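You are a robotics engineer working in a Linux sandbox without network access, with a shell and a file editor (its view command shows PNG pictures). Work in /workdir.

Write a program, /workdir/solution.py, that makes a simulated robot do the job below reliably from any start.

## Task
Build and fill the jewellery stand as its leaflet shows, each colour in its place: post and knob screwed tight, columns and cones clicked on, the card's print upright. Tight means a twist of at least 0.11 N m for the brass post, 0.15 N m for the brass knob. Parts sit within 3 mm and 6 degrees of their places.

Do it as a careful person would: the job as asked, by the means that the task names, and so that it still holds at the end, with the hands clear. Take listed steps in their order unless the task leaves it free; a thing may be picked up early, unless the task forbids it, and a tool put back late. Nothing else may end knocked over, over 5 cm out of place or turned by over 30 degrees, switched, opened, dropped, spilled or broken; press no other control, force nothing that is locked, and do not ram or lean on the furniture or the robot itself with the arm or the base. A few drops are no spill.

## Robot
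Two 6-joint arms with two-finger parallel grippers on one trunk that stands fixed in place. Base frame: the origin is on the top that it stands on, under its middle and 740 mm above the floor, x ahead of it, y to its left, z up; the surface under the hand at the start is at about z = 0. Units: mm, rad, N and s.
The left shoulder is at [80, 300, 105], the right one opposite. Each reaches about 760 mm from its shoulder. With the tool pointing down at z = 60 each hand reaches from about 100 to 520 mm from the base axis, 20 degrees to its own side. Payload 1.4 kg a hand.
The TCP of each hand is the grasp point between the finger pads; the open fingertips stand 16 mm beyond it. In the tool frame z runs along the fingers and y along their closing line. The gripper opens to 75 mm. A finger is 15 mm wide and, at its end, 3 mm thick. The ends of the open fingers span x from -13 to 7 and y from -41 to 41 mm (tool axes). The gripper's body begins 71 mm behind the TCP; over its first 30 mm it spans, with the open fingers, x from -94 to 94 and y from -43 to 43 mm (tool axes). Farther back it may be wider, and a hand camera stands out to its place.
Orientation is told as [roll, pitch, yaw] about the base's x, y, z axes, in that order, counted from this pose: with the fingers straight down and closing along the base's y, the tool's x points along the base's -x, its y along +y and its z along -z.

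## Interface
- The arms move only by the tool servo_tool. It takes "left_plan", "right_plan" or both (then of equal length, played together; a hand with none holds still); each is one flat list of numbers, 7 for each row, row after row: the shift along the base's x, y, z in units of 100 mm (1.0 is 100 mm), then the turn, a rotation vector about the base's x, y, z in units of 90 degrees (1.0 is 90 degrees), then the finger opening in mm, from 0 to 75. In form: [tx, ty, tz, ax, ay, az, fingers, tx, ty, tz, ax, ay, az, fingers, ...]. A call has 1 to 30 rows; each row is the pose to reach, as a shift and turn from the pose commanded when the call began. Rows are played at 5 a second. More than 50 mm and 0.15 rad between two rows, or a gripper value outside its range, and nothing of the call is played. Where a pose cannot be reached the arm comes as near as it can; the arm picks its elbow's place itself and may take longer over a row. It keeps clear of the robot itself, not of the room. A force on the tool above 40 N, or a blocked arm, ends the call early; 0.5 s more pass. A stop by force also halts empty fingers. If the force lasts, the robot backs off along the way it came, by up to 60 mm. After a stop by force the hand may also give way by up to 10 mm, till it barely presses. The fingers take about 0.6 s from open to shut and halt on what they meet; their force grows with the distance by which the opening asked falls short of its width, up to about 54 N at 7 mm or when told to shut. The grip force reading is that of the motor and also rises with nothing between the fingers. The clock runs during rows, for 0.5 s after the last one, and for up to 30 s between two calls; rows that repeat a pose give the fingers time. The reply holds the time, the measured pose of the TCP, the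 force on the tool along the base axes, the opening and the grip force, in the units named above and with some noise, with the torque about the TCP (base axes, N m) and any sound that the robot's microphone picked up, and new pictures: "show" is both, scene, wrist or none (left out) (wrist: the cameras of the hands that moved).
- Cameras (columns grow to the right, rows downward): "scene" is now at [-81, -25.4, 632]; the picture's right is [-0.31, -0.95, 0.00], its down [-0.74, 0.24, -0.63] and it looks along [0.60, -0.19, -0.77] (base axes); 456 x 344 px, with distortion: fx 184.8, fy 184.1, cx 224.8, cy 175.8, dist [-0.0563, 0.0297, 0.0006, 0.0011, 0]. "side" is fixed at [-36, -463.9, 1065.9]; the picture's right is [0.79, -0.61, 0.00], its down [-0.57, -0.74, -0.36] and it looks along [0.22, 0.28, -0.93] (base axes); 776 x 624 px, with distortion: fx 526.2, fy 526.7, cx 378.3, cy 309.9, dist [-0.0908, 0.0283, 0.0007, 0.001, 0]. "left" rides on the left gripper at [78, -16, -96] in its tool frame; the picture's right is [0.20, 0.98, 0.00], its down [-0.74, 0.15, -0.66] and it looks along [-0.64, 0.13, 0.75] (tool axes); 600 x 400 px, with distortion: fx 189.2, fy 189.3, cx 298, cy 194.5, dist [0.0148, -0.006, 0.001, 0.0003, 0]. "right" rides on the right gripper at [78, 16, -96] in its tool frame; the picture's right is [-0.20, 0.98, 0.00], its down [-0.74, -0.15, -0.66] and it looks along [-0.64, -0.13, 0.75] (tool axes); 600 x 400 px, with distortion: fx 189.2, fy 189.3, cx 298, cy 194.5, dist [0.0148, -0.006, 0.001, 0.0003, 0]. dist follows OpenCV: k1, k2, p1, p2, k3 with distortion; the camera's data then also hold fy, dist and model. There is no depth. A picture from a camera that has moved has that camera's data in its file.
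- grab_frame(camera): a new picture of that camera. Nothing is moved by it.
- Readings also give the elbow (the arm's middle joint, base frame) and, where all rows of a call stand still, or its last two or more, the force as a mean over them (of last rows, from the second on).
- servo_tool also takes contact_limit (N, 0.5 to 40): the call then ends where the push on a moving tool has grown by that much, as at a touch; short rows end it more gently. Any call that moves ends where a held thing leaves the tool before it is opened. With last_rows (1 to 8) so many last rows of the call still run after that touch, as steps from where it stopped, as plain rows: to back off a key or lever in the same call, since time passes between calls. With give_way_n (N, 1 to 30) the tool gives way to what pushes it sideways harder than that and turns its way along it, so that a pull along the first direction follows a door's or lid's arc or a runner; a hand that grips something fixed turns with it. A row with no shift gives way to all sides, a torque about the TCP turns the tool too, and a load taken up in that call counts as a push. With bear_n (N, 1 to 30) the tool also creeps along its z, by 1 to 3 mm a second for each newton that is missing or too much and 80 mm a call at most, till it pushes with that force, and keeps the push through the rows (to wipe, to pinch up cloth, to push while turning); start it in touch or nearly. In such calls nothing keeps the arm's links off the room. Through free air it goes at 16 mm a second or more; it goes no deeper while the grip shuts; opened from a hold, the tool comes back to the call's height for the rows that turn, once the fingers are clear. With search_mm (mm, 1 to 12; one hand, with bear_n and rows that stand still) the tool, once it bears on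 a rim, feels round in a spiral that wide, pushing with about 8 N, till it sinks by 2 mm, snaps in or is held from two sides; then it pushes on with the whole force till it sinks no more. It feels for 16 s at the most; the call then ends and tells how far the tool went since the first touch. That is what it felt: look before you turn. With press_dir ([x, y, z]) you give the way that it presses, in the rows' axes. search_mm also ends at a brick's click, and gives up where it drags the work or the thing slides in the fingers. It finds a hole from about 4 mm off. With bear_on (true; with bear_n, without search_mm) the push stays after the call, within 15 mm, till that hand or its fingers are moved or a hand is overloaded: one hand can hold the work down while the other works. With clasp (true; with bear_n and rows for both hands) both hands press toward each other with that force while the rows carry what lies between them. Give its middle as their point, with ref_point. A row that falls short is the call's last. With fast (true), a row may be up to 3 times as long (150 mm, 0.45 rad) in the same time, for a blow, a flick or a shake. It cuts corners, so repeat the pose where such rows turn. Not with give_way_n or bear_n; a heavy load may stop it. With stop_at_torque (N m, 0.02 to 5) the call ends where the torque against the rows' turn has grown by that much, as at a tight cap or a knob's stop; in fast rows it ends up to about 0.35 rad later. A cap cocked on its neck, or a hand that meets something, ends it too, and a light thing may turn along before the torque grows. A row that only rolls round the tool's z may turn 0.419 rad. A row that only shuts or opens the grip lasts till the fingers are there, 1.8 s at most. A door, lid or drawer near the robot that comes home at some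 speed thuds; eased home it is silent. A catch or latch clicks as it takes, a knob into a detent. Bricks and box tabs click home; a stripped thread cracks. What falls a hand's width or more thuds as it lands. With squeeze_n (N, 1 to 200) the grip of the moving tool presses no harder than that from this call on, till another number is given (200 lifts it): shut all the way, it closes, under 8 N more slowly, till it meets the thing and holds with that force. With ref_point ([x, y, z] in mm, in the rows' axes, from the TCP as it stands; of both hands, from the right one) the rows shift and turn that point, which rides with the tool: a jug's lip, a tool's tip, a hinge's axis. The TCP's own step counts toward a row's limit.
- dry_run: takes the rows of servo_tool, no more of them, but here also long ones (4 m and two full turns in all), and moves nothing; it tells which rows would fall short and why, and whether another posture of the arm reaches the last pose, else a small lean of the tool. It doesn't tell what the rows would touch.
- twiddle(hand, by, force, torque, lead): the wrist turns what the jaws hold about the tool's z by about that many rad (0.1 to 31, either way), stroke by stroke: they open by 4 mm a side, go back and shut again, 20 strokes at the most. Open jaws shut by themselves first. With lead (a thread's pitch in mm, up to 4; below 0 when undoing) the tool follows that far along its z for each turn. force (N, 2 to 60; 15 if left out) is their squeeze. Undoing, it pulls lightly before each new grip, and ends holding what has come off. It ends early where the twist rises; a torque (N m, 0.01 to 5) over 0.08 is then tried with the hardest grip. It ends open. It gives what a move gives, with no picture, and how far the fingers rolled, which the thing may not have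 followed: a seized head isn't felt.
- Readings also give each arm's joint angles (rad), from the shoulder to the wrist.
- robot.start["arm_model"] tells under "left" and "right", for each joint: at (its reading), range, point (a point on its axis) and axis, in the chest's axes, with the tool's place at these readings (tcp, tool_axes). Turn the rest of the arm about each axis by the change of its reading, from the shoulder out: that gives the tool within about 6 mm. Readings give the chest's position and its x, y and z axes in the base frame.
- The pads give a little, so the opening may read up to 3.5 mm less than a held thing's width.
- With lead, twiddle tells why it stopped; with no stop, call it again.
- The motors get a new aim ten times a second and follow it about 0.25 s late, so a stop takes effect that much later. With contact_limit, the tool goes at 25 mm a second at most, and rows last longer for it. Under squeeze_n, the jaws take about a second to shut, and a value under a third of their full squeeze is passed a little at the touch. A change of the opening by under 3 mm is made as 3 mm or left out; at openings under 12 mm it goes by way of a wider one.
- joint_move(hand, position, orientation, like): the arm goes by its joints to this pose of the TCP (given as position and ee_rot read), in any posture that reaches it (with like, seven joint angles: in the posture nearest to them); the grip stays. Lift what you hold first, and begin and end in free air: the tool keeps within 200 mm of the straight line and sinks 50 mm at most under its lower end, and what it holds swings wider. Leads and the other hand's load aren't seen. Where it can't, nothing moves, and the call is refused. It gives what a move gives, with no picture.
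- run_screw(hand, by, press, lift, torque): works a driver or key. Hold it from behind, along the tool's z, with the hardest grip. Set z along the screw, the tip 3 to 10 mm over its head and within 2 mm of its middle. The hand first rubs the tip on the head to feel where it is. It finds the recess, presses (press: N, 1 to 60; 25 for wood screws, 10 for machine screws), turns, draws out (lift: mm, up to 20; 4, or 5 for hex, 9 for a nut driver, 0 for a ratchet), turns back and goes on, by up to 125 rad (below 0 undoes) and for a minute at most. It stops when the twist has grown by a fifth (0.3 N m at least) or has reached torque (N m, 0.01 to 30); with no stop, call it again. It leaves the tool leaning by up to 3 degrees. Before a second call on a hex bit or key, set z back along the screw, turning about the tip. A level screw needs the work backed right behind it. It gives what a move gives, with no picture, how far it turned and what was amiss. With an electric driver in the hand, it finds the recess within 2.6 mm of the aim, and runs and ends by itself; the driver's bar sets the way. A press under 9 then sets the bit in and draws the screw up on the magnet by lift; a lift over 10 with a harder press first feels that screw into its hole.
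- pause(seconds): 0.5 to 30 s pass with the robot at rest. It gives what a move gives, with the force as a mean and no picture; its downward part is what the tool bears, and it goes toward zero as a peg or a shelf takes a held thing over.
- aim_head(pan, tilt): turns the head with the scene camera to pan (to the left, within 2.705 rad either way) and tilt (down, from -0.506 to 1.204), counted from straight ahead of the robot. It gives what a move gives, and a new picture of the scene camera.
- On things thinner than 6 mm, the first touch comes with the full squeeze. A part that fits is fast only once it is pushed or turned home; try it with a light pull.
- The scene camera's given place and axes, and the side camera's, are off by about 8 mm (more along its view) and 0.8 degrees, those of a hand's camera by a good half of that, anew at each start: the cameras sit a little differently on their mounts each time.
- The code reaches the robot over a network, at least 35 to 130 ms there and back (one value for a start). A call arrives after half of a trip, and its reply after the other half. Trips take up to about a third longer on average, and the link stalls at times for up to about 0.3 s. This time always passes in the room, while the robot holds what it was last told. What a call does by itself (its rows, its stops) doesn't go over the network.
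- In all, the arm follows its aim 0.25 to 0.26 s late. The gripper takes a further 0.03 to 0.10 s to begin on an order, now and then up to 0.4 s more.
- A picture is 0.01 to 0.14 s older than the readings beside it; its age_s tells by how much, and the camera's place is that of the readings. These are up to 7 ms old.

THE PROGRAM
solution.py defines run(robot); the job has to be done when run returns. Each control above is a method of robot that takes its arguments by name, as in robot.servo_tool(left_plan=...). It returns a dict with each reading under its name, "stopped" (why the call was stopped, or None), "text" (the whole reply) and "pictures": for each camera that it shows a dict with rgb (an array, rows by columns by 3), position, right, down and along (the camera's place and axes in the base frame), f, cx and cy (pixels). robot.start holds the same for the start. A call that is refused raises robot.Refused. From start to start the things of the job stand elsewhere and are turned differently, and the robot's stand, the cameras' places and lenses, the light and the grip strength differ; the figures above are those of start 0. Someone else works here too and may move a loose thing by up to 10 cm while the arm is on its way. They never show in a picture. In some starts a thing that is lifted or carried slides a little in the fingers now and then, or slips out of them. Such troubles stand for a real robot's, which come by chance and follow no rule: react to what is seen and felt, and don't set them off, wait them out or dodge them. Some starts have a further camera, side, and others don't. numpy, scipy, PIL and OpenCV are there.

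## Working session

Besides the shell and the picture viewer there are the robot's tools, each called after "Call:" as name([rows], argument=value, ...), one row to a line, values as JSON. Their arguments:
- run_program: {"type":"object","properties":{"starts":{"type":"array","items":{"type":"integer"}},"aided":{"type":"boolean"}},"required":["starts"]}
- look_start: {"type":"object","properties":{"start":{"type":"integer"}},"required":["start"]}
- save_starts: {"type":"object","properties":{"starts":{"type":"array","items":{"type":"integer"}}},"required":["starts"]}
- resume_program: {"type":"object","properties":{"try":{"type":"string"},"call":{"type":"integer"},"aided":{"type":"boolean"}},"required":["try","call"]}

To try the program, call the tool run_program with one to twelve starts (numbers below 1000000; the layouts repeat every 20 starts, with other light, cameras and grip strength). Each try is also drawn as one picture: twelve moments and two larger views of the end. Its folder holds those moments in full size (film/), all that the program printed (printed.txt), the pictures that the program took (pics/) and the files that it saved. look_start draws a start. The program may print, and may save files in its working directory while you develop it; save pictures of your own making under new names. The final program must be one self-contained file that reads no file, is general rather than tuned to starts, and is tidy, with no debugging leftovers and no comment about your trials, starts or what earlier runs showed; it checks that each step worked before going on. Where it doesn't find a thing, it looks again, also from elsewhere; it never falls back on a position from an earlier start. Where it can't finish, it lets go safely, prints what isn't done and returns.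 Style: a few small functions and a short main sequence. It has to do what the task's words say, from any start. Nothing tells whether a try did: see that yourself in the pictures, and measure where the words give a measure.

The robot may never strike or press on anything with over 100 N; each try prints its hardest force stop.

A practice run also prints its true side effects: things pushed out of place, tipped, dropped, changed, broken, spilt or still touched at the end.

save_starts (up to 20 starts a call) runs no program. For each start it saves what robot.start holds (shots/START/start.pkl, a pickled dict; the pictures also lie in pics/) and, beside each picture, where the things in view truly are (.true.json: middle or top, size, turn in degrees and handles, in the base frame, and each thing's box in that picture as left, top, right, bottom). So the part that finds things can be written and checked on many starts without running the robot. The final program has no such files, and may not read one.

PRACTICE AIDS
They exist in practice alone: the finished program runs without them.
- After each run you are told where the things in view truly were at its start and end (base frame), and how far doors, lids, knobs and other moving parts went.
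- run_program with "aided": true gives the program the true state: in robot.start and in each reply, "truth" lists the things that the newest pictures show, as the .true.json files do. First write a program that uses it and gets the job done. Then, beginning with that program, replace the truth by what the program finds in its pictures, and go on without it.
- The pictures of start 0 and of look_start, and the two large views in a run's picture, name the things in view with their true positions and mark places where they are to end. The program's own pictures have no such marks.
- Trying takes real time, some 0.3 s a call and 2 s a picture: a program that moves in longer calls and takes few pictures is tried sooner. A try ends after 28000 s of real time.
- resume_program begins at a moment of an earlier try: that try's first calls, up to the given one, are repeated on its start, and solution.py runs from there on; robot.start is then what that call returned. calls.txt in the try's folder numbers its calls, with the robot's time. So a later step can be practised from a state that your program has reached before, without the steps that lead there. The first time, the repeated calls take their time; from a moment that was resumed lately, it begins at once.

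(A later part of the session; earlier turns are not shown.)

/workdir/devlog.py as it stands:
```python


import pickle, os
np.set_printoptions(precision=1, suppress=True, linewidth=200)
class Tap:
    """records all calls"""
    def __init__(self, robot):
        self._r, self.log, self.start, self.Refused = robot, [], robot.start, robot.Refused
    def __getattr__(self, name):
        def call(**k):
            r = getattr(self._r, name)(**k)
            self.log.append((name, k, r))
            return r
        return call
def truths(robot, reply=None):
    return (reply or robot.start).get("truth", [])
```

View /workdir/v/m.png

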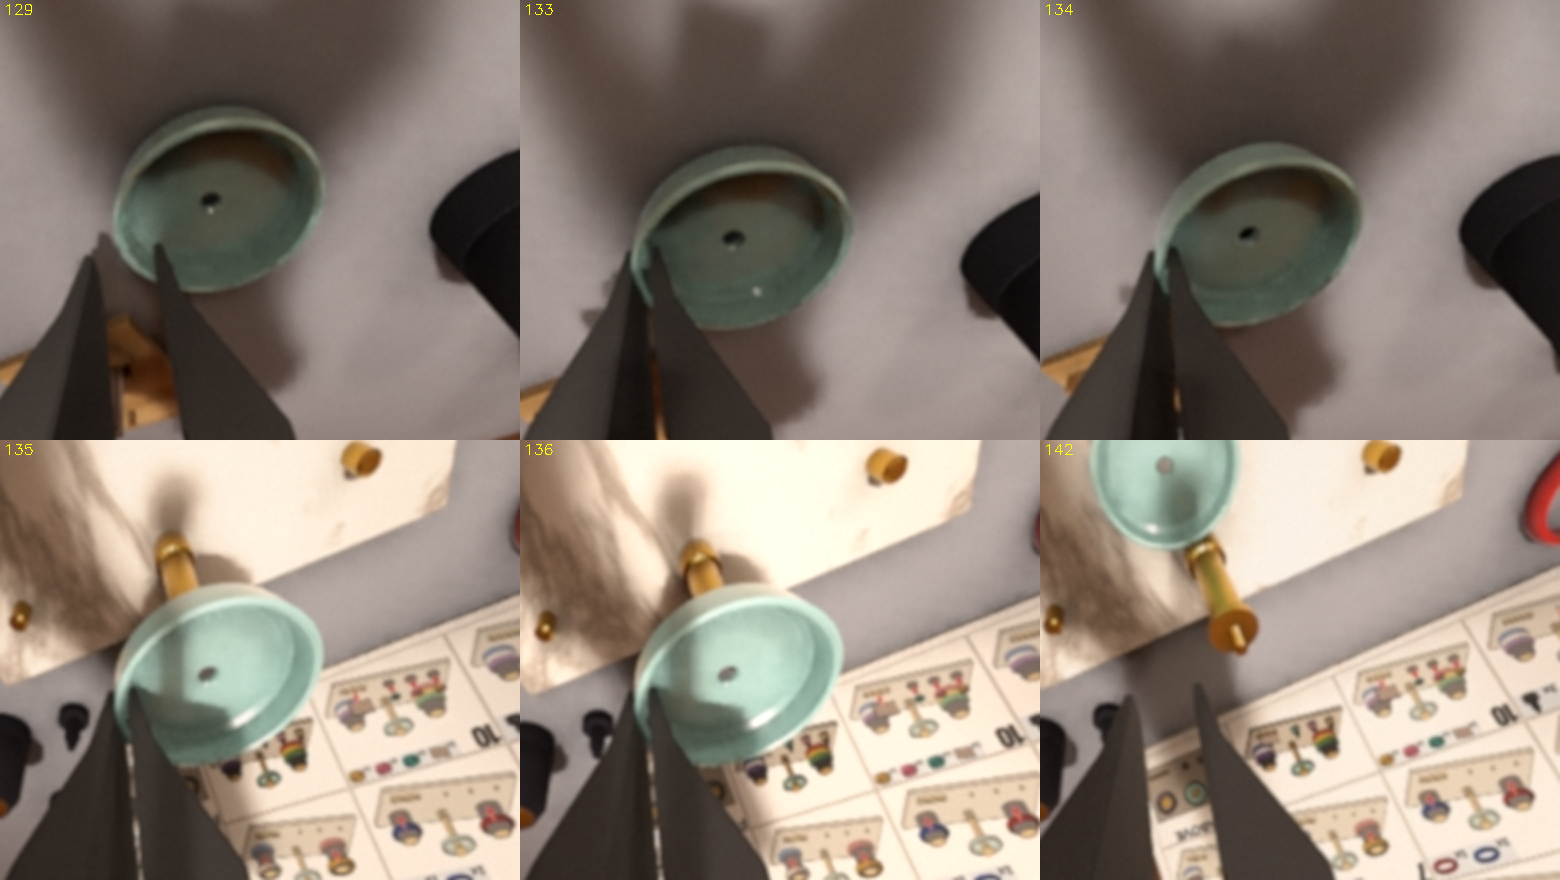

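```bash
cd /workdir && f() { sed -e 's/| None |//; s/np.float64//g; s/ M\[[^]]*\]//' | cut -c1-$1; }; grep -A30 'put knob' runs/011_start7/dbg.txt | f 130; for n in 10 11 12 13; do grep -E 'pick|put|peck|heard|stands|shut|inhand|SHORT|Error' runs/011_start$n/dbg.txt | f 110 | awk 'NR<=11 || /heard|peck|Error/'; echo; done; grep -hE 'stroke [6-9]|stroke 1[01]|twist 0.[3-8]' runs/011_start[49]/dbg.txt | sed -e 's/| None |//; s/np.float64//g' | cut -c1-130 | head -30
```

```text
put knob yaw -1.31 cost 2.9
  base [138 118  38   0   0  29  29   0  13 143] [126  75  16   0   0   0  12   0   6   0] [-0.9  0.1 -0.1  0.2  2.6  1.9] True
  inhand [27] [10] [ 0.2  0.2  0.1 -3.1  3.  -0.1] foot [0.3 0.3 0.1]
  base [137 118  37   0   0  29  29   0  13 144] [123  84  16   0   0   3  21   0   6   0] [-0.9 -0.1 -1.3 -0.3  1.5  1.8] True
  inhand [30] [9] [ 0.  -0.  -0.   0.1 -0.2  0. ] foot [ 0. -0. -0.]
  settled 4 [-0.4 -0.4  0.5] [-4.1 -9.   3.2 -3.6 -4.4 -1. ]
  peck (0, 0) to [ 0.6 -2.5] depth 0.0 t341 F[3.7, 0.0, 6.0] w24.5 f50  
  settled 0 [ 0.3 -0.7  0.5] [-2.4 -6.1  0.9 -1.7 -4.4 -2.2]
  peck (-1.5, 0) to [-0.8 -0.2] depth 5.1 t344 F[3.0, -2.1, 8.1] w24.5 f50  
  locate knob [73] [59] [-0.3  0.3  0.6  0.7 -9.5 -0. ]
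  stands [  0.2  39.5 116.6] [  9.  -11.7]
leeway [9.3 7.7 6.  4.6 3.9 4.1 5.2 6.8 8.4]
 run
    t=release(c,a,20);c.loose.append(t);screw(c,a,t,place,15)
                                        ~~~~~^^^^^^^^^^^^^^^^
  File "solution.py", line 1053, in screw
    c.travel(a,lifted(g.tool(t.pose[0],yaws[0],0),25),show='wrist');height(c,a,t,place)
                                                                    ~~~~~~^^^^^^^^^^^^^
  File "solution.py", line 1047, in height
    v=a.view();b=c.gauge.measure(v,c.built,[t]) or c.gauge.base;u=t.at((apply(b,place),EYE));u.pose[0][2]=t.pose[0][2]
  File "solution.py", line 701, in view
    view = View(self.reply["pictures"][self.side], compose(self.pose, self.mount))
                ~~~~~~~~~~~~~~~~~~~~~~^^^^^^^^^^^
KeyError: 'right'

pick cone yaw 0.26 lean -0.10 cost 106.5
  shut t38 F[0.7, 0.2, 0.4] w0.0 f42  
  inhand [99] [9] [ 0.1  0.2  0.  -6.7  1.9  0.2] foot [ 0.3  0.7 -0. ]
put cone yaw 0.79 cost 0.0
  inhand [99] [0] [0. 0. 0. 0. 0. 0.] foot [-0. -0. -0.]
  inhand [99] [0] [0. 0. 0. 0. 0. 0.] foot [-0. -0. -0.]
  peck (0, 0) to [-0.2  1.7] depth 4.2 t49 F[0.0, -0.1, 1.2] w0.0 f42  
  stands [-139.7  -13.6  -19.8] [ 67.1 -80.5]
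pick cone yaw -0.52 lean 0.10 cost 0.0
  shut t76 F[-0.4, -1.3, 4.5] w12.4 f54  
  inhand [47] [47] [-0.  -0.   0.1 -1.9 -1.   0.2] foot [-0.   0.   0.1]
  peck (0, 0) to [1.7 0.2] depth 5.0 t85 F[0.5, 0.5, 3.2] w12.4 f55  
  push 20 [-1.1 -0.3  1.2] t94 F[0.2, 2.5, 18.9] w12.4 f55  heard: snap

pick cone yaw -0.79 lean 0.10 cost 0.2
  shut t30 F[0.7, 1.7, 1.4] w12.5 f51  
  inhand [43] [43] [-0.  -0.   0.2  0.9 -0.3 -0.1] foot [-0.  -0.   0.2]
put cone yaw 0.52 cost 0.0
  inhand [43] [41] [-0.1  0.1  0.2  3.9  0.9 -0.4] foot [-0.1 -0.   0.2]
  inhand [43] [39] [-0.   0.1 -0.   4.2  0.6 -0.4] foot [-0.  0. -0.]
  peck (0, 0) to [1.5 1.1] depth 4.9 t40 F[1.3, -0.1, 4.1] w12.5 f51  
  push 16 [-2.1 -0.9  0.8] t47 F[0.4, 1.3, 15.7] w12.5 f51  heard: snap
  stands [-109.8  -50.9   20.3] [  7.  -10.4]
pick cone yaw -1.05 lean 0.10 cost 0.2
  shut t62 F[1.3, 0.1, 3.8] w12.5 f51  
  peck (0, 0) to [1.1 0.2] depth 5.0 t73 F[-0.2, -1.4, 3.8] w12.5 f51  
  push 16 [-1.9 -0.7  0.6] t80 F[0.0, -0.2, 14.5] w12.5 f51  heard: snap

pick cone yaw -0.79 lean 0.10 cost 0.0
  shut t31 F[-1.6, -1.0, 1.1] w12.6 f57  
  inhand [38] [38] [ 0.2  0.1 -0.3 -0.6  0.2  0.1] foot [ 0.2  0.1 -0.3]
put cone yaw 0.52 cost 0.0
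  inhand [38] [37] [-0.1  0.   0.   1.1  1.3 -0.1] foot [-0.  0.  0.]
  inhand [38] [36] [ 0.2  0.1 -0.2 -1.   0.5  0.1] foot [ 0.2  0.1 -0.2]
  peck (0, 0) to [1.3 0.1] depth 4.6 t40 F[-1.1, 0.6, 3.3] w12.6 f58  
  push 20 [-2.1 -1.   0.9] t49 F[-0.8, 0.6, 19.2] w12.6 f58  heard: snap
  stands [-109.8  -50.5   19.5] [ 4.9 -5.5]
pick cone yaw -0.52 lean 0.10 cost 0.0
  shut t63 F[0.1, 0.2, 5.5] w12.5 f58  
  peck (0, 0) to [1.5 0.3] depth 4.8 t72 F[1.8, 0.1, 7.3] w12.5 f58  
  push 16 [-1.7 -0.6  1.4] t78 F[0.1, 1.1, 18.3] w12.4 f58  heard: snap

pick cone yaw -1.05 lean 0.10 cost 0.0
  shut t31 F[-0.2, -1.5, 4.1] w12.6 f58  
  inhand [40] [40] [ 0.2  0.1 -0.2 -1.9 -1.1  0.2] foot [ 0.2  0.1 -0.2]
put cone yaw 0.79 cost 0.0
  inhand [42] [41] [ 0.   0.   0.1  0.7 -1.2 -0.1] foot [0.  0.  0.1]
  inhand [42] [42] [ 0.2  0.1 -0.2  1.4 -2.5 -0.1] foot [ 0.1  0.  -0.1]
  peck (0, 0) to [ 0.3 -0.2] depth 3.8 t42 F[-1.2, 0.6, 2.6] w12.6 f58  
  push 20 [-0.7 -0.8  0. ] t49 F[-0.5, 0.0, 18.4] w12.6 f58  heard: snap
  stands [-109.8  -50.2   19.2] [  5.  -10.9]
pick cone yaw -0.52 lean 0.10 cost 0.0
  shut t64 F[-0.3, 0.3, 4.3] w12.6 f58  
  peck (0, 0) to [-0.2  0.2] depth 5.0 t73 F[-0.1, 0.4, 1.9] w12.6 f58  
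  push 20 [-0.3 -0.2 -0.6] t81 F[0.1, 0.5, 17.9] w12.6 f58  heard: snap

stroke 6 [(19, 0.06, 13.2, (-1.4)), (21, 0.05, 13.9, (-2.0)), (22, 0.09, 13.8, (-2.0))] [-0.6 -1.2 -2. ] t217 F[4.2, 0.7, 0.8] M[0
stroke 7 [(22, 0.12, 12.3, (0.1)), (32, 0.19, 13.3, (-0.5)), (35, 0.16, 12.0, (-0.8))] [-0.2 -1.5 -0.8] t240 F[3.9, -0.3, 2.2] M[0
stroke 8 [(1, -0.16, 13.4, (0.5))] [-1.  -0.1  0.5] t260 F[-0.6, 1.5, 2.1] M[-0.05, -0.04, -0.16] w21.1 f13 | stopped in row 11 (r
  twist 0.3 turned -1 [-3.  -2.6  0.6 -1.9  3.7 33.5] t267 F[2.1, 0.8, 1.1] M[0.02, 0.04, 0.25] w20.6 f50  
  twist 0.4 turned 10 [-4.6 -1.9 -1.6  0.4  2.  34. ] t269 F[0.8, -0.5, 0.4] M[0.12, 0.13, 0.26] w20.6 f50  
stroke 6 [(12, 0.03, 39.5, (-1.3)), (17, 0.09, 39.4, (-3.6)), (19, 0.06, 38.9, (-2.9))] [-0.1 -2.7 -2.9] t516 F[4.2, -0.4, 2.6] M[
stroke 7 [(18, 0.04, 39.2, (-2.2)), (23, 0.05, 39.1, (-3.1)), (20, 0.01, 38.8, (-2.5))] [-0.6 -1.6 -2.5] t538 F[3.7, 0.6, 2.1] M[-
stroke 8 [(15, 0.03, 0.0, (-0.7)), (23, 0.06, 0.2, (-2.2)), (21, 0.05, 0.1, (-1.9))] [-1.3 -2.8 -1.9] t561 F[4.4, 0.6, 1.8] M[0.01
stroke 9 [(19, 0.07, 40.0, (-0.2)), (17, 0.05, 39.4, (-3.0)), (15, 0.07, 39.2, (-0.6))] [ 0.4 -1.2 -0.6] t584 F[3.9, 1.0, 2.2] M[-
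stroke 10 [(22, 0.05, 39.2, (-0.7)), (21, 0.07, 39.1, (-3.2)), (23, 0.04, 39.7, (-2.1))] [ 0.3 -2.5 -2.1] t606 F[4.0, -0.7, 2.4] M
stroke 11 [(15, 0.05, 0.0, (-0.7)), (18, 0.03, 0.1, (-3.2)), (17, 0.04, 0.0, (-1.8))] [ 0.6 -1.6 -1.8] t629 F[4.5, 0.2, 2.4] M[-0.
  twist 0.3 turned 32 [-1.4  0.3 -2.4  0.5  6.  11.3] t645 F[-2.4, -0.7, -1.2] M[-0.01, -0.02, 0.06] w0.0 f39  
  twist 0.4 turned 60 [ 0.9 -0.4 -0.8 -0.4  8.3 17.8] t647 F[-1.7, -0.6, -1.3] M[-0.01, 0.01, 0.04] w0.0 f39  
  twist 0.5 turned 95 [-1.4 -0.1 -1.2 -0.5  6.3 17.8] t648 F[-2.0, 0.3, -1.6] M[0.0, 0.02, 0.05] w0.0 f40  
  twist 0.6 turned 141 [-0.9  1.  -2.9  0.1  8.4 20.5] t649 F[-2.7, -0.2, -2.0] M[0.0, -0.05, 0.07] w0.0 f39  
  twist 0.8 turned 215 [-0.6 -0.7 -0.2 -1.2  7.1 14.3] t651 F[-2.2, 0.2, -1.0] M[-0.01, -0.01, 0.04] w0.0 f39  
stroke 6 [(13, 0.05, 15.3, (0.2)), (13, 0.02, 15.0, (-0.6)), (24, 0.05, 15.4, (-1.2))] [-0.9 -0.2 -1.2] t213 F[3.0, 1.1, 0.3] M[0.
stroke 7 [(26, 0.18, 15.4, (0.1)), (33, 0.19, 16.0, (-0.7)), (34, 0.29, 16.1, (-1.4))] [-0.6 -1.1 -1.4] t236 F[3.3, -0.4, 2.2] M[0
stroke 8 [(-1, -0.14, 15.1, (-1.2))] [-0.5 -0.9 -1.2] t252 F[1.0, 0.9, 0.5] M[-0.02, -0.06, -0.14] w21.1 f15 | stopped in row 4 (r
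  twist 0.3 turned 1 [-0.8 -7.1  5.2 -4.   5.2 29.6] t260 F[2.1, -0.2, 0.8] M[0.04, 0.05, 0.2] w20.7 f55  
  twist 0.4 turned 3 [-2.7 -7.3  5.4 -4.1  4.7 37.9] t261 F[0.4, -0.4, 0.5] M[0.05, 0.05, 0.32] w20.7 f55  
  twist 0.5 turned 5 [-4.4 -7.1  5.2 -4.1  4.2 47.5] t263 F[1.0, 0.0, 0.6] M[0.04, 0.06, 0.4] w20.7 f55  
  twist 0.6 turned 6 [-5.8 -7.6  5.8 -4.2  3.6 57.3] t264 F[0.3, -1.2, 0.0] M[0.02, 0.06, 0.47] w20.7 f56  
  twist 0.8 turned 22 [-8.  -6.7  5.6 -3.4  0.5 63.6] t265 F[-0.7, -0.2, -1.0] M[0.02, 0.07, 0.52] w20.7 f56  
stroke 6 [(17, 0.08, 15.3, (0.2)), (18, 0.04, 15.6, (-1.0)), (30, 0.08, 14.8, (-1.9))] [ 0.1 -0.3 -1.9] t492 F[3.7, 1.8, 2.5] M[0.
stroke 7 [(18, 0.06, 15.5, (0.4)), (17, 0.09, 15.2, (-0.5)), (16, 0.06, 14.6, (-1.3))] [-0.   0.1 -1.3] t514 F[3.9, 0.5, 2.8] M[0.
stroke 8 [(10, 0.08, 14.7, (-1.8)), (16, 0.09, 15.4, (-2.8)), (20, 0.07, 15.4, (-3.3))] [-0.4  1.  -3.3] t537 F[3.6, 1.6, 1.1] M[0
stroke 9 [(9, 0.09, 15.9, (-0.4)), (17, 0.07, 15.9, (-1.5)), (21, 0.07, 15.7, (-2.2))] [-0.  -0.2 -2.2] t558 F[4.1, 1.5, 1.1] M[0.
stroke 10 [(16, 0.1, 15.8, (0.1)), (16, 0.07, 15.5, (-1.2)), (18, 0.09, 14.9, (-1.5))] [-0.2  0.7 -1.5] t581 F[3.3, 1.2, 1.3] M[0.
stroke 11 [(-1, -0.14, 13.6, (-0.6))] [-0.3  0.  -0.6] t599 F[0.8, 1.7, 2.1] M[-0.05, -0.04, -0.14] w24.9 f14 | stopped in row 6 (
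```

```bash
cd /workdir; ls; wc -l src/*.py x4.py x4b.py devlog.py; cat build.sh
```

```text
D.pkl
Derr.pkl
F.pkl
G.pkl
V.pkl
__pycache__
an1.py
an2.py
an3.py
base0.py
base1.py
body.py
build.sh
calls.py
cam.py
dev.py
devlog.py
eng.py
err1.py
fing.py
hull.py
kin.py
leaf.py
lib.py
lib0.py
lp.py
mont.py
mount.pkl
pics
replay.py
runs
shapefit.py
shots
solution.py
src
start0
t1.py
t10.py
t11.py
t2.py
t3.py
t4.py
t5.py
t6.py
t7.py
t8.py
t9.py
v
x1.py
x2.py
x2b.py
x3.py
x4.py
x4b.py
  100 src/a_geom.py
  190 src/b_shapes.py
  217 src/c_vision.py
  252 src/d_arm.py
   75 src/e_plan.py
   63 src/f_cell.py
   49 src/g_hand.py
   75 x4.py
   55 x4b.py
   16 devlog.py
 1092 total
#!/bin/bash
# usage: build.sh [body]   (default: src/z_main.py)
cd /workdir
cat src/[a-y]_*.py > lib.py
cat lib.py ${1:-src/z_main.py} > solution.py
python3 -m py_compile solution.py
```

```bash
cd /workdir; cat src/a_geom.py src/b_shapes.py
```

```text
"""Builds and fills the jewellery stand.

The arms' readings are a few degrees off, so each arm first calibrates itself
against the marble base. Every part is then found, gripped and set down by
fitting its known outline to the pictures of the hand camera.
Lengths are in mm, angles in rad. A pose is (position, rotation matrix).
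"""
import functools
import itertools

import cv2
import numpy as np
from scipy.spatial.transform import Rotation

UP = np.array([0.0, 0.0, 1.0])
EYE = np.eye(3)


class Trouble(Exception):
    """A step did not work."""


# ---------------------------------------------------------------- geometry

def vec(*values):
    return np.array(values, float)


def unit(v):
    return v / (np.linalg.norm(v, axis=-1, keepdims=True) + 1e-12)


def rot(rotvec):
    return cv2.Rodrigues(np.asarray(rotvec, float))[0]


def rotvec(R):
    return Rotation.from_matrix(R).as_rotvec()


def about(axis, angle):
    """Rotation matrices about coordinate axis 0, 1 or 2, for an angle or an array of them."""
    c, s = np.cos(angle), np.sin(angle)
    i, j = (axis + 1) % 3, (axis + 2) % 3
    R = np.zeros(np.shape(angle) + (3, 3))
    R[..., axis, axis] = 1
    R[..., i, i], R[..., j, j], R[..., j, i], R[..., i, j] = c, c, s, -s
    return R


def wrap(angle):
    return (angle + np.pi) % (2 * np.pi) - np.pi


def compose(a, b):
    return a[0] + a[1] @ b[0], a[1] @ b[1]


def inverse(a):
    return -a[1].T @ a[0], a[1].T


def apply(pose, points):
    return np.asarray(points, float) @ pose[1].T + pose[0]


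def nudged(pose, change):
    """The pose shifted by change[:3] and turned about its own origin by change[3:]."""
    return pose[0] + change[:3], rot(change[3:]) @ pose[1]


def difference(a, b):
    return np.r_[a[0] - b[0], rotvec(a[1] @ b[1].T)]


def slopes(function, size, step=1e-5):
    """Jacobian of a function at the zero vector of this size."""
    at_zero = function(np.zeros(size))
    return np.array([(function(e * step) - at_zero) / step for e in np.eye(size)]).T


def lifted(pose, height):
    return pose[0] + UP * height, pose[1]


def yaw_of(R):
    return np.arctan2(R[1, 0], R[0, 0])


def hand_axes(yaw, lean):
    """Tool axes with the camera behind the fingers as seen along yaw, the fingertips leaning forward."""
    return about(2, yaw) @ about(1, np.pi - np.asarray(lean))


def heading(R):
    """Yaw and lean of tool axes."""
    return np.arctan2(-R[0, 1], R[1, 1]), np.arctan2(-R[2, 0], -R[2, 2])

def say(*a): print(*a, file=open('dbg.txt', 'a')) #D
SC = vec(1, 1, 1, 1e3, 1e3, 1e3) #D

# ---------------------------------------------------------------- the kit

class Lathe:
    """A round part: its profile as (radius, height) from the foot up, and the radius of its bore."""

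    def __init__(self, profile, bore=0.0):
        self.profile, self.bore, self.step = np.array(profile, float), bore, 1.5
        self.radius, self.height = self.profile.max(0)
        pieces = zip(self.profile, self.profile[1:])
        self.slices = np.vstack([np.linspace(a, b, 2 + int(abs(b[1] - a[1]) / 1.5)) for a, b in pieces])

    def covers(self, eye, points, grow=0.0, far=np.inf):
        """Which rays from the eye through the points meet the part (in its own frame) within far lengths."""
        ray = points - eye
        t = (self.slices[:, 1] - eye[2]) / (ray[:, 2:] + 1e-9)
        rho = np.hypot(eye[0] + ray[:, :1] * t, eye[1] + ray[:, 1:2] * t)
        meets = (rho <= self.slices[:, 0] + grow) & (t > 0) & (t < far)
        return meets.any(1) & ~(rho < self.bore - grow).all(1)

    def distance(self, points):
        rho, z = np.hypot(points[..., :1], points[..., 1:2]), points[..., 2:]
        radii, levels = self.profile.T
        aside = np.maximum(rho - np.maximum(radii[1:], radii[:-1]), 0)
        return np.hypot(aside, np.maximum(np.maximum(levels[:-1] - z, z - levels[1:]), 0)).min(-1)

    def balls(self):
        """Small balls (x, y, z, radius) that stand for its surface."""
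        a = np.linspace(0, 2 * np.pi, 4 + int(self.radius / 3), endpoint=False)
        rims = np.vstack([self.profile, self.slices[::8]])
        return np.vstack([np.c_[r * np.cos(a), r * np.sin(a), z + 0 * a, 0 * a] for r, z in rims])

    def outline(self, eye, step=1.5):
        """Points of the outline seen from the eye, and their outward normals; but for a hoop's glossy underside."""
        facing, away = np.arctan2(eye[1], eye[0]), np.hypot(eye[0], eye[1])
        rims = list(self.profile) + [(self.bore, z) for z in (0, self.height) if self.bore]
        points, tangents = [], []
        for r, z in rims:
            a = facing + np.linspace(0, 2 * np.pi, max(10, int(2 * np.pi * r / step)), endpoint=False)
            points.append(np.c_[r * np.cos(a), r * np.sin(a), z + 0 * a])
            tangents.append(np.c_[-np.sin(a), np.cos(a), 0 * a])
        for (r0, z0), (r1, z1) in zip(self.profile, self.profile[1:]):
            slope = (r1 - r0) / max(z1 - z0, 1e-6)
            reach, n = r0 + slope * (eye[2] - z0), int((z1 - z0) / step)
            if n and abs(reach) < away:
                z = z0 + (z1 - z0) * (np.arange(n) + 0.5) / n
                r = r0 + slope * (z - z0)
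                for a in facing + np.arccos(reach / away) * vec(1, -1):
                    points.append(np.c_[r * np.cos(a), r * np.sin(a), z])
                    tangents.append(np.tile([slope * np.cos(a), slope * np.sin(a), 1], (n, 1)))
        points = np.vstack(points)
        normals = unit(np.cross(points - eye, np.vstack(tangents)))
        ahead, behind = (self.covers(eye, points + s * normals) for s in (0.25, -0.25))
        normals[ahead] *= -1
        mirroring = (self.bore > 0) & (np.hypot(*points.T[:2]) > self.bore + 1) & (normals[:, 2] < -0.3)
        keep = (ahead != behind) & ~mirroring
        return points[keep], normals[keep]


class Block:
    """A box standing on its foot, with chamfers along its top and bottom."""

    def __init__(self, length, width, low, high, chamfer=0.0):
        self.half, self.low, self.height, self.chamfer = vec(length, width) / 2, low, high, chamfer
        self.radius, self.step = np.linalg.norm(self.half), max(1.5, length / 100)

    def distance(self, points):
        inside = np.clip(points, np.r_[-self.half, self.low], np.r_[self.half, self.height])
        return np.linalg.norm(points - inside, axis=-1)

    def balls(self):
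        xs = np.linspace(-self.half[0], self.half[0], 7)
        return np.array(list(itertools.product(xs, [0], np.linspace(self.low, self.height, 4), [self.half[1]])))

    def covers(self, eye, points, grow=0.0, far=np.inf):
        ray = points - eye + 1e-9
        a = (np.r_[-self.half - grow, self.low] - eye) / ray
        b = (np.r_[self.half + grow, self.height + grow] - eye) / ray
        enter, leave = np.minimum(a, b).max(1), np.maximum(a, b).min(1)
        return (enter < leave) & (leave > 0) & (enter < far)

    def outline(self, eye, step=1.5):
        c, points, normals = self.chamfer, [], []
        for axis, sign in itertools.product((0, 1), (1, -1)):
            out, along, half = sign * EYE[axis], EYE[1 - axis], self.half[axis]
            corners = np.array([(half - c, self.low), (half, self.low + c),
                                (half, self.height - c), (half - c, self.height)])
            d, z = corners[np.argmax((corners[:, 0] - eye @ out) / (eye[2] - corners[:, 1]))]
            end = self.half[1 - axis] - 2 * c - 1
            line = d * out + z * UP + np.arange(-end, end, step)[:, None] * along
            normal = unit(np.cross(line - eye, along))
            points.append(line)
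            normals.append(normal * np.sign(normal @ out)[:, None])
        for corner in itertools.product((1, -1), (1, -1)):
            z = np.arange(self.low + c + 1, self.height - c - 1, step)
            line = np.c_[np.tile(self.half * corner, (len(z), 1)), z]
            normal = unit(np.cross(line - eye, UP))
            normal *= np.sign(normal[:, :2] @ (self.half * corner))[:, None]
            free = ~self.covers(eye, line + 0.25 * normal)
            points.append(line[free])
            normals.append(normal[free])
        return np.vstack(points), np.vstack(normals)


class Jaws:
    """The edges of the fingers that a hand camera sees, in the tool frame."""
    radius, height, step = 60, 0, 1.5
    # from, to, the stretch between them that is used, outward; y counts from the pad
    EDGES = [((7.81, 1.02, 16), (7.98, 6.48, -14.87), (0.15, 0.8, 10), (0, 1, 0)),
             ((7.98, 6.48, -14.87), (8.14, 21.88, -52.25), (0.15, 0.9, 20), (0, 1, 0)),
             ((-5.19, -1.15, 10.54), (-40.49, 1.05, -28.96), (0.2, 1, 20), (0, -1, 0)),
             ((4.8, 0.8, 16), (4.8, 1, 16), (0, 1, 3), (1, 0, 1))]

    def __init__(self, opening):
        self.opening = opening

    def outline(self, eye, step=None):
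        points, normals = [], []
        for (a, b, stretch, outward), mirror in itertools.product(self.EDGES, (vec(1, 1, 1), vec(1, -1, 1))):
            a, b = (mirror * (vec(0, self.opening / 2, 0) + end) for end in (a, b))
            points.append(a + np.linspace(*stretch)[:, None] * (b - a))
            normal = unit(np.cross(points[-1] - eye, b - a))
            normals.append(normal * np.sign(normal @ (mirror * outward))[:, None])
        return np.vstack(points), np.vstack(normals)


TOP = 18.0
SLAB = Block(299.6, 169.6, 2, TOP, 2)
SLOT = Block(67.5, 13.7, 0, 11.4)
BIG_PEG = Lathe([(5.7, 0), (5.7, 17.8), (4, 19.5)])
SMALL_PEG = Lathe([(3.75, 0), (3.75, 7.9)])
STUD = Lathe([(2.95, 0), (2.95, 10.1), (2.6, 10.4)])
POST = Lathe([(10.5, 0), (10.5, 20.7), (7.8, 20.7), (7.8, 84.6), (10.8, 84.6), (10.8, 89.7), (2.9, 89.7), (2.9, 103.7)])
DISH = Lathe([(34.5, 0), (36, 2), (36, 15.5), (35.2, 16.5)])
KNOB = Lathe([(7.6, 0), (7.6, 17.8), (12.1, 18), (12.7, 20), (12.7, 28.1), (11.7, 29.9)])
COLUMN = Lathe([(24.7, 0), (24.7, 69), (19, 81.5)])
CONE = Lathe([(13.7, 0), (13.7, 10.5), (6.7, 10.5), (6.7, 29), (2.7, 44)])
BANGLE = Lathe([(32, 0), (34.3, 3), (35, 8), (34.3, 13), (32, 16)], 28)
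RING = Lathe([(10.8, 0), (11.7, 2.5), (11.7, 7.5), (10.8, 10)], 8.5)
CARD = Block(60, 3, 0, 45)
BOARD = Block(92, 112, 0, 7.5)
LEAFLET = Block(418, 297, 0, 3)

# Places on the base, in its own frame: x to the right, y to the back.
POST_PLACE = vec(0, 40, TOP)
COLUMN_PLACES = [vec(-100, 35, TOP), vec(100, 35, TOP)]
CONE_PLACES = [vec(-110, -50, TOP), vec(-55, -50, TOP), vec(0, -50, TOP)]
CARD_PLACE = vec(95, -55, TOP)


class Thing:
    """A shape of some tint at a pose."""

    def __init__(self, name, shape, tint, position, axes=EYE):
        self.name, self.shape, self.tint = name, shape, tint
        self.pose = (np.array(position, float), axes)

    def at(self, pose):
        return Thing(self.name, self.shape, self.tint, *pose)

    def carried(self, frame):
        """This thing, given in a frame, as it stands where that frame is given."""
        return self.at(compose(frame, self.pose))

    def outline(self, eye, step=1.5):
        points, normals = self.shape.outline(apply(inverse(self.pose), eye), step)
        return apply(self.pose, points), normals @ self.pose[1].T

    def hides(self, eye, points, tint):
        """Which outline points of this tint lie behind the thing, or before it without contrast."""
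        back, far = inverse(self.pose), np.inf if tint == self.tint else 0.98
        return self.shape.covers(apply(back, eye), apply(back, points), 1.2, far)


    def may_hide(self, eye, other):
        """A quick test whether the two can overlap as seen from the eye."""
        rays = [apply(t.pose, UP * t.shape.height / 2) - eye for t in (self, other)]
        sizes = [np.hypot(t.shape.radius, t.shape.height / 2) + 3 for t in (self, other)]
        wide = sum(np.arcsin(min(1, size / np.linalg.norm(ray))) for size, ray in zip(sizes, rays))
        return np.arccos(min(1, unit(rays[0]) @ unit(rays[1]))) < wide

    def distance(self, points):
        return self.shape.distance(apply(inverse(self.pose), points))


def bare_base():
    """The pieces of the empty base, in its own frame."""
    pegs = [(BIG_PEG, p) for p in COLUMN_PLACES] + [(SMALL_PEG, p) for p in CONE_PLACES] + [(STUD, POST_PLACE)]
    return [Thing("slab", SLAB, "light", (0, 0, 0)), Thing("slot", SLOT, "brass", CARD_PLACE)] + [
        Thing("peg", shape, "brass", place) for shape, place in pegs]
```

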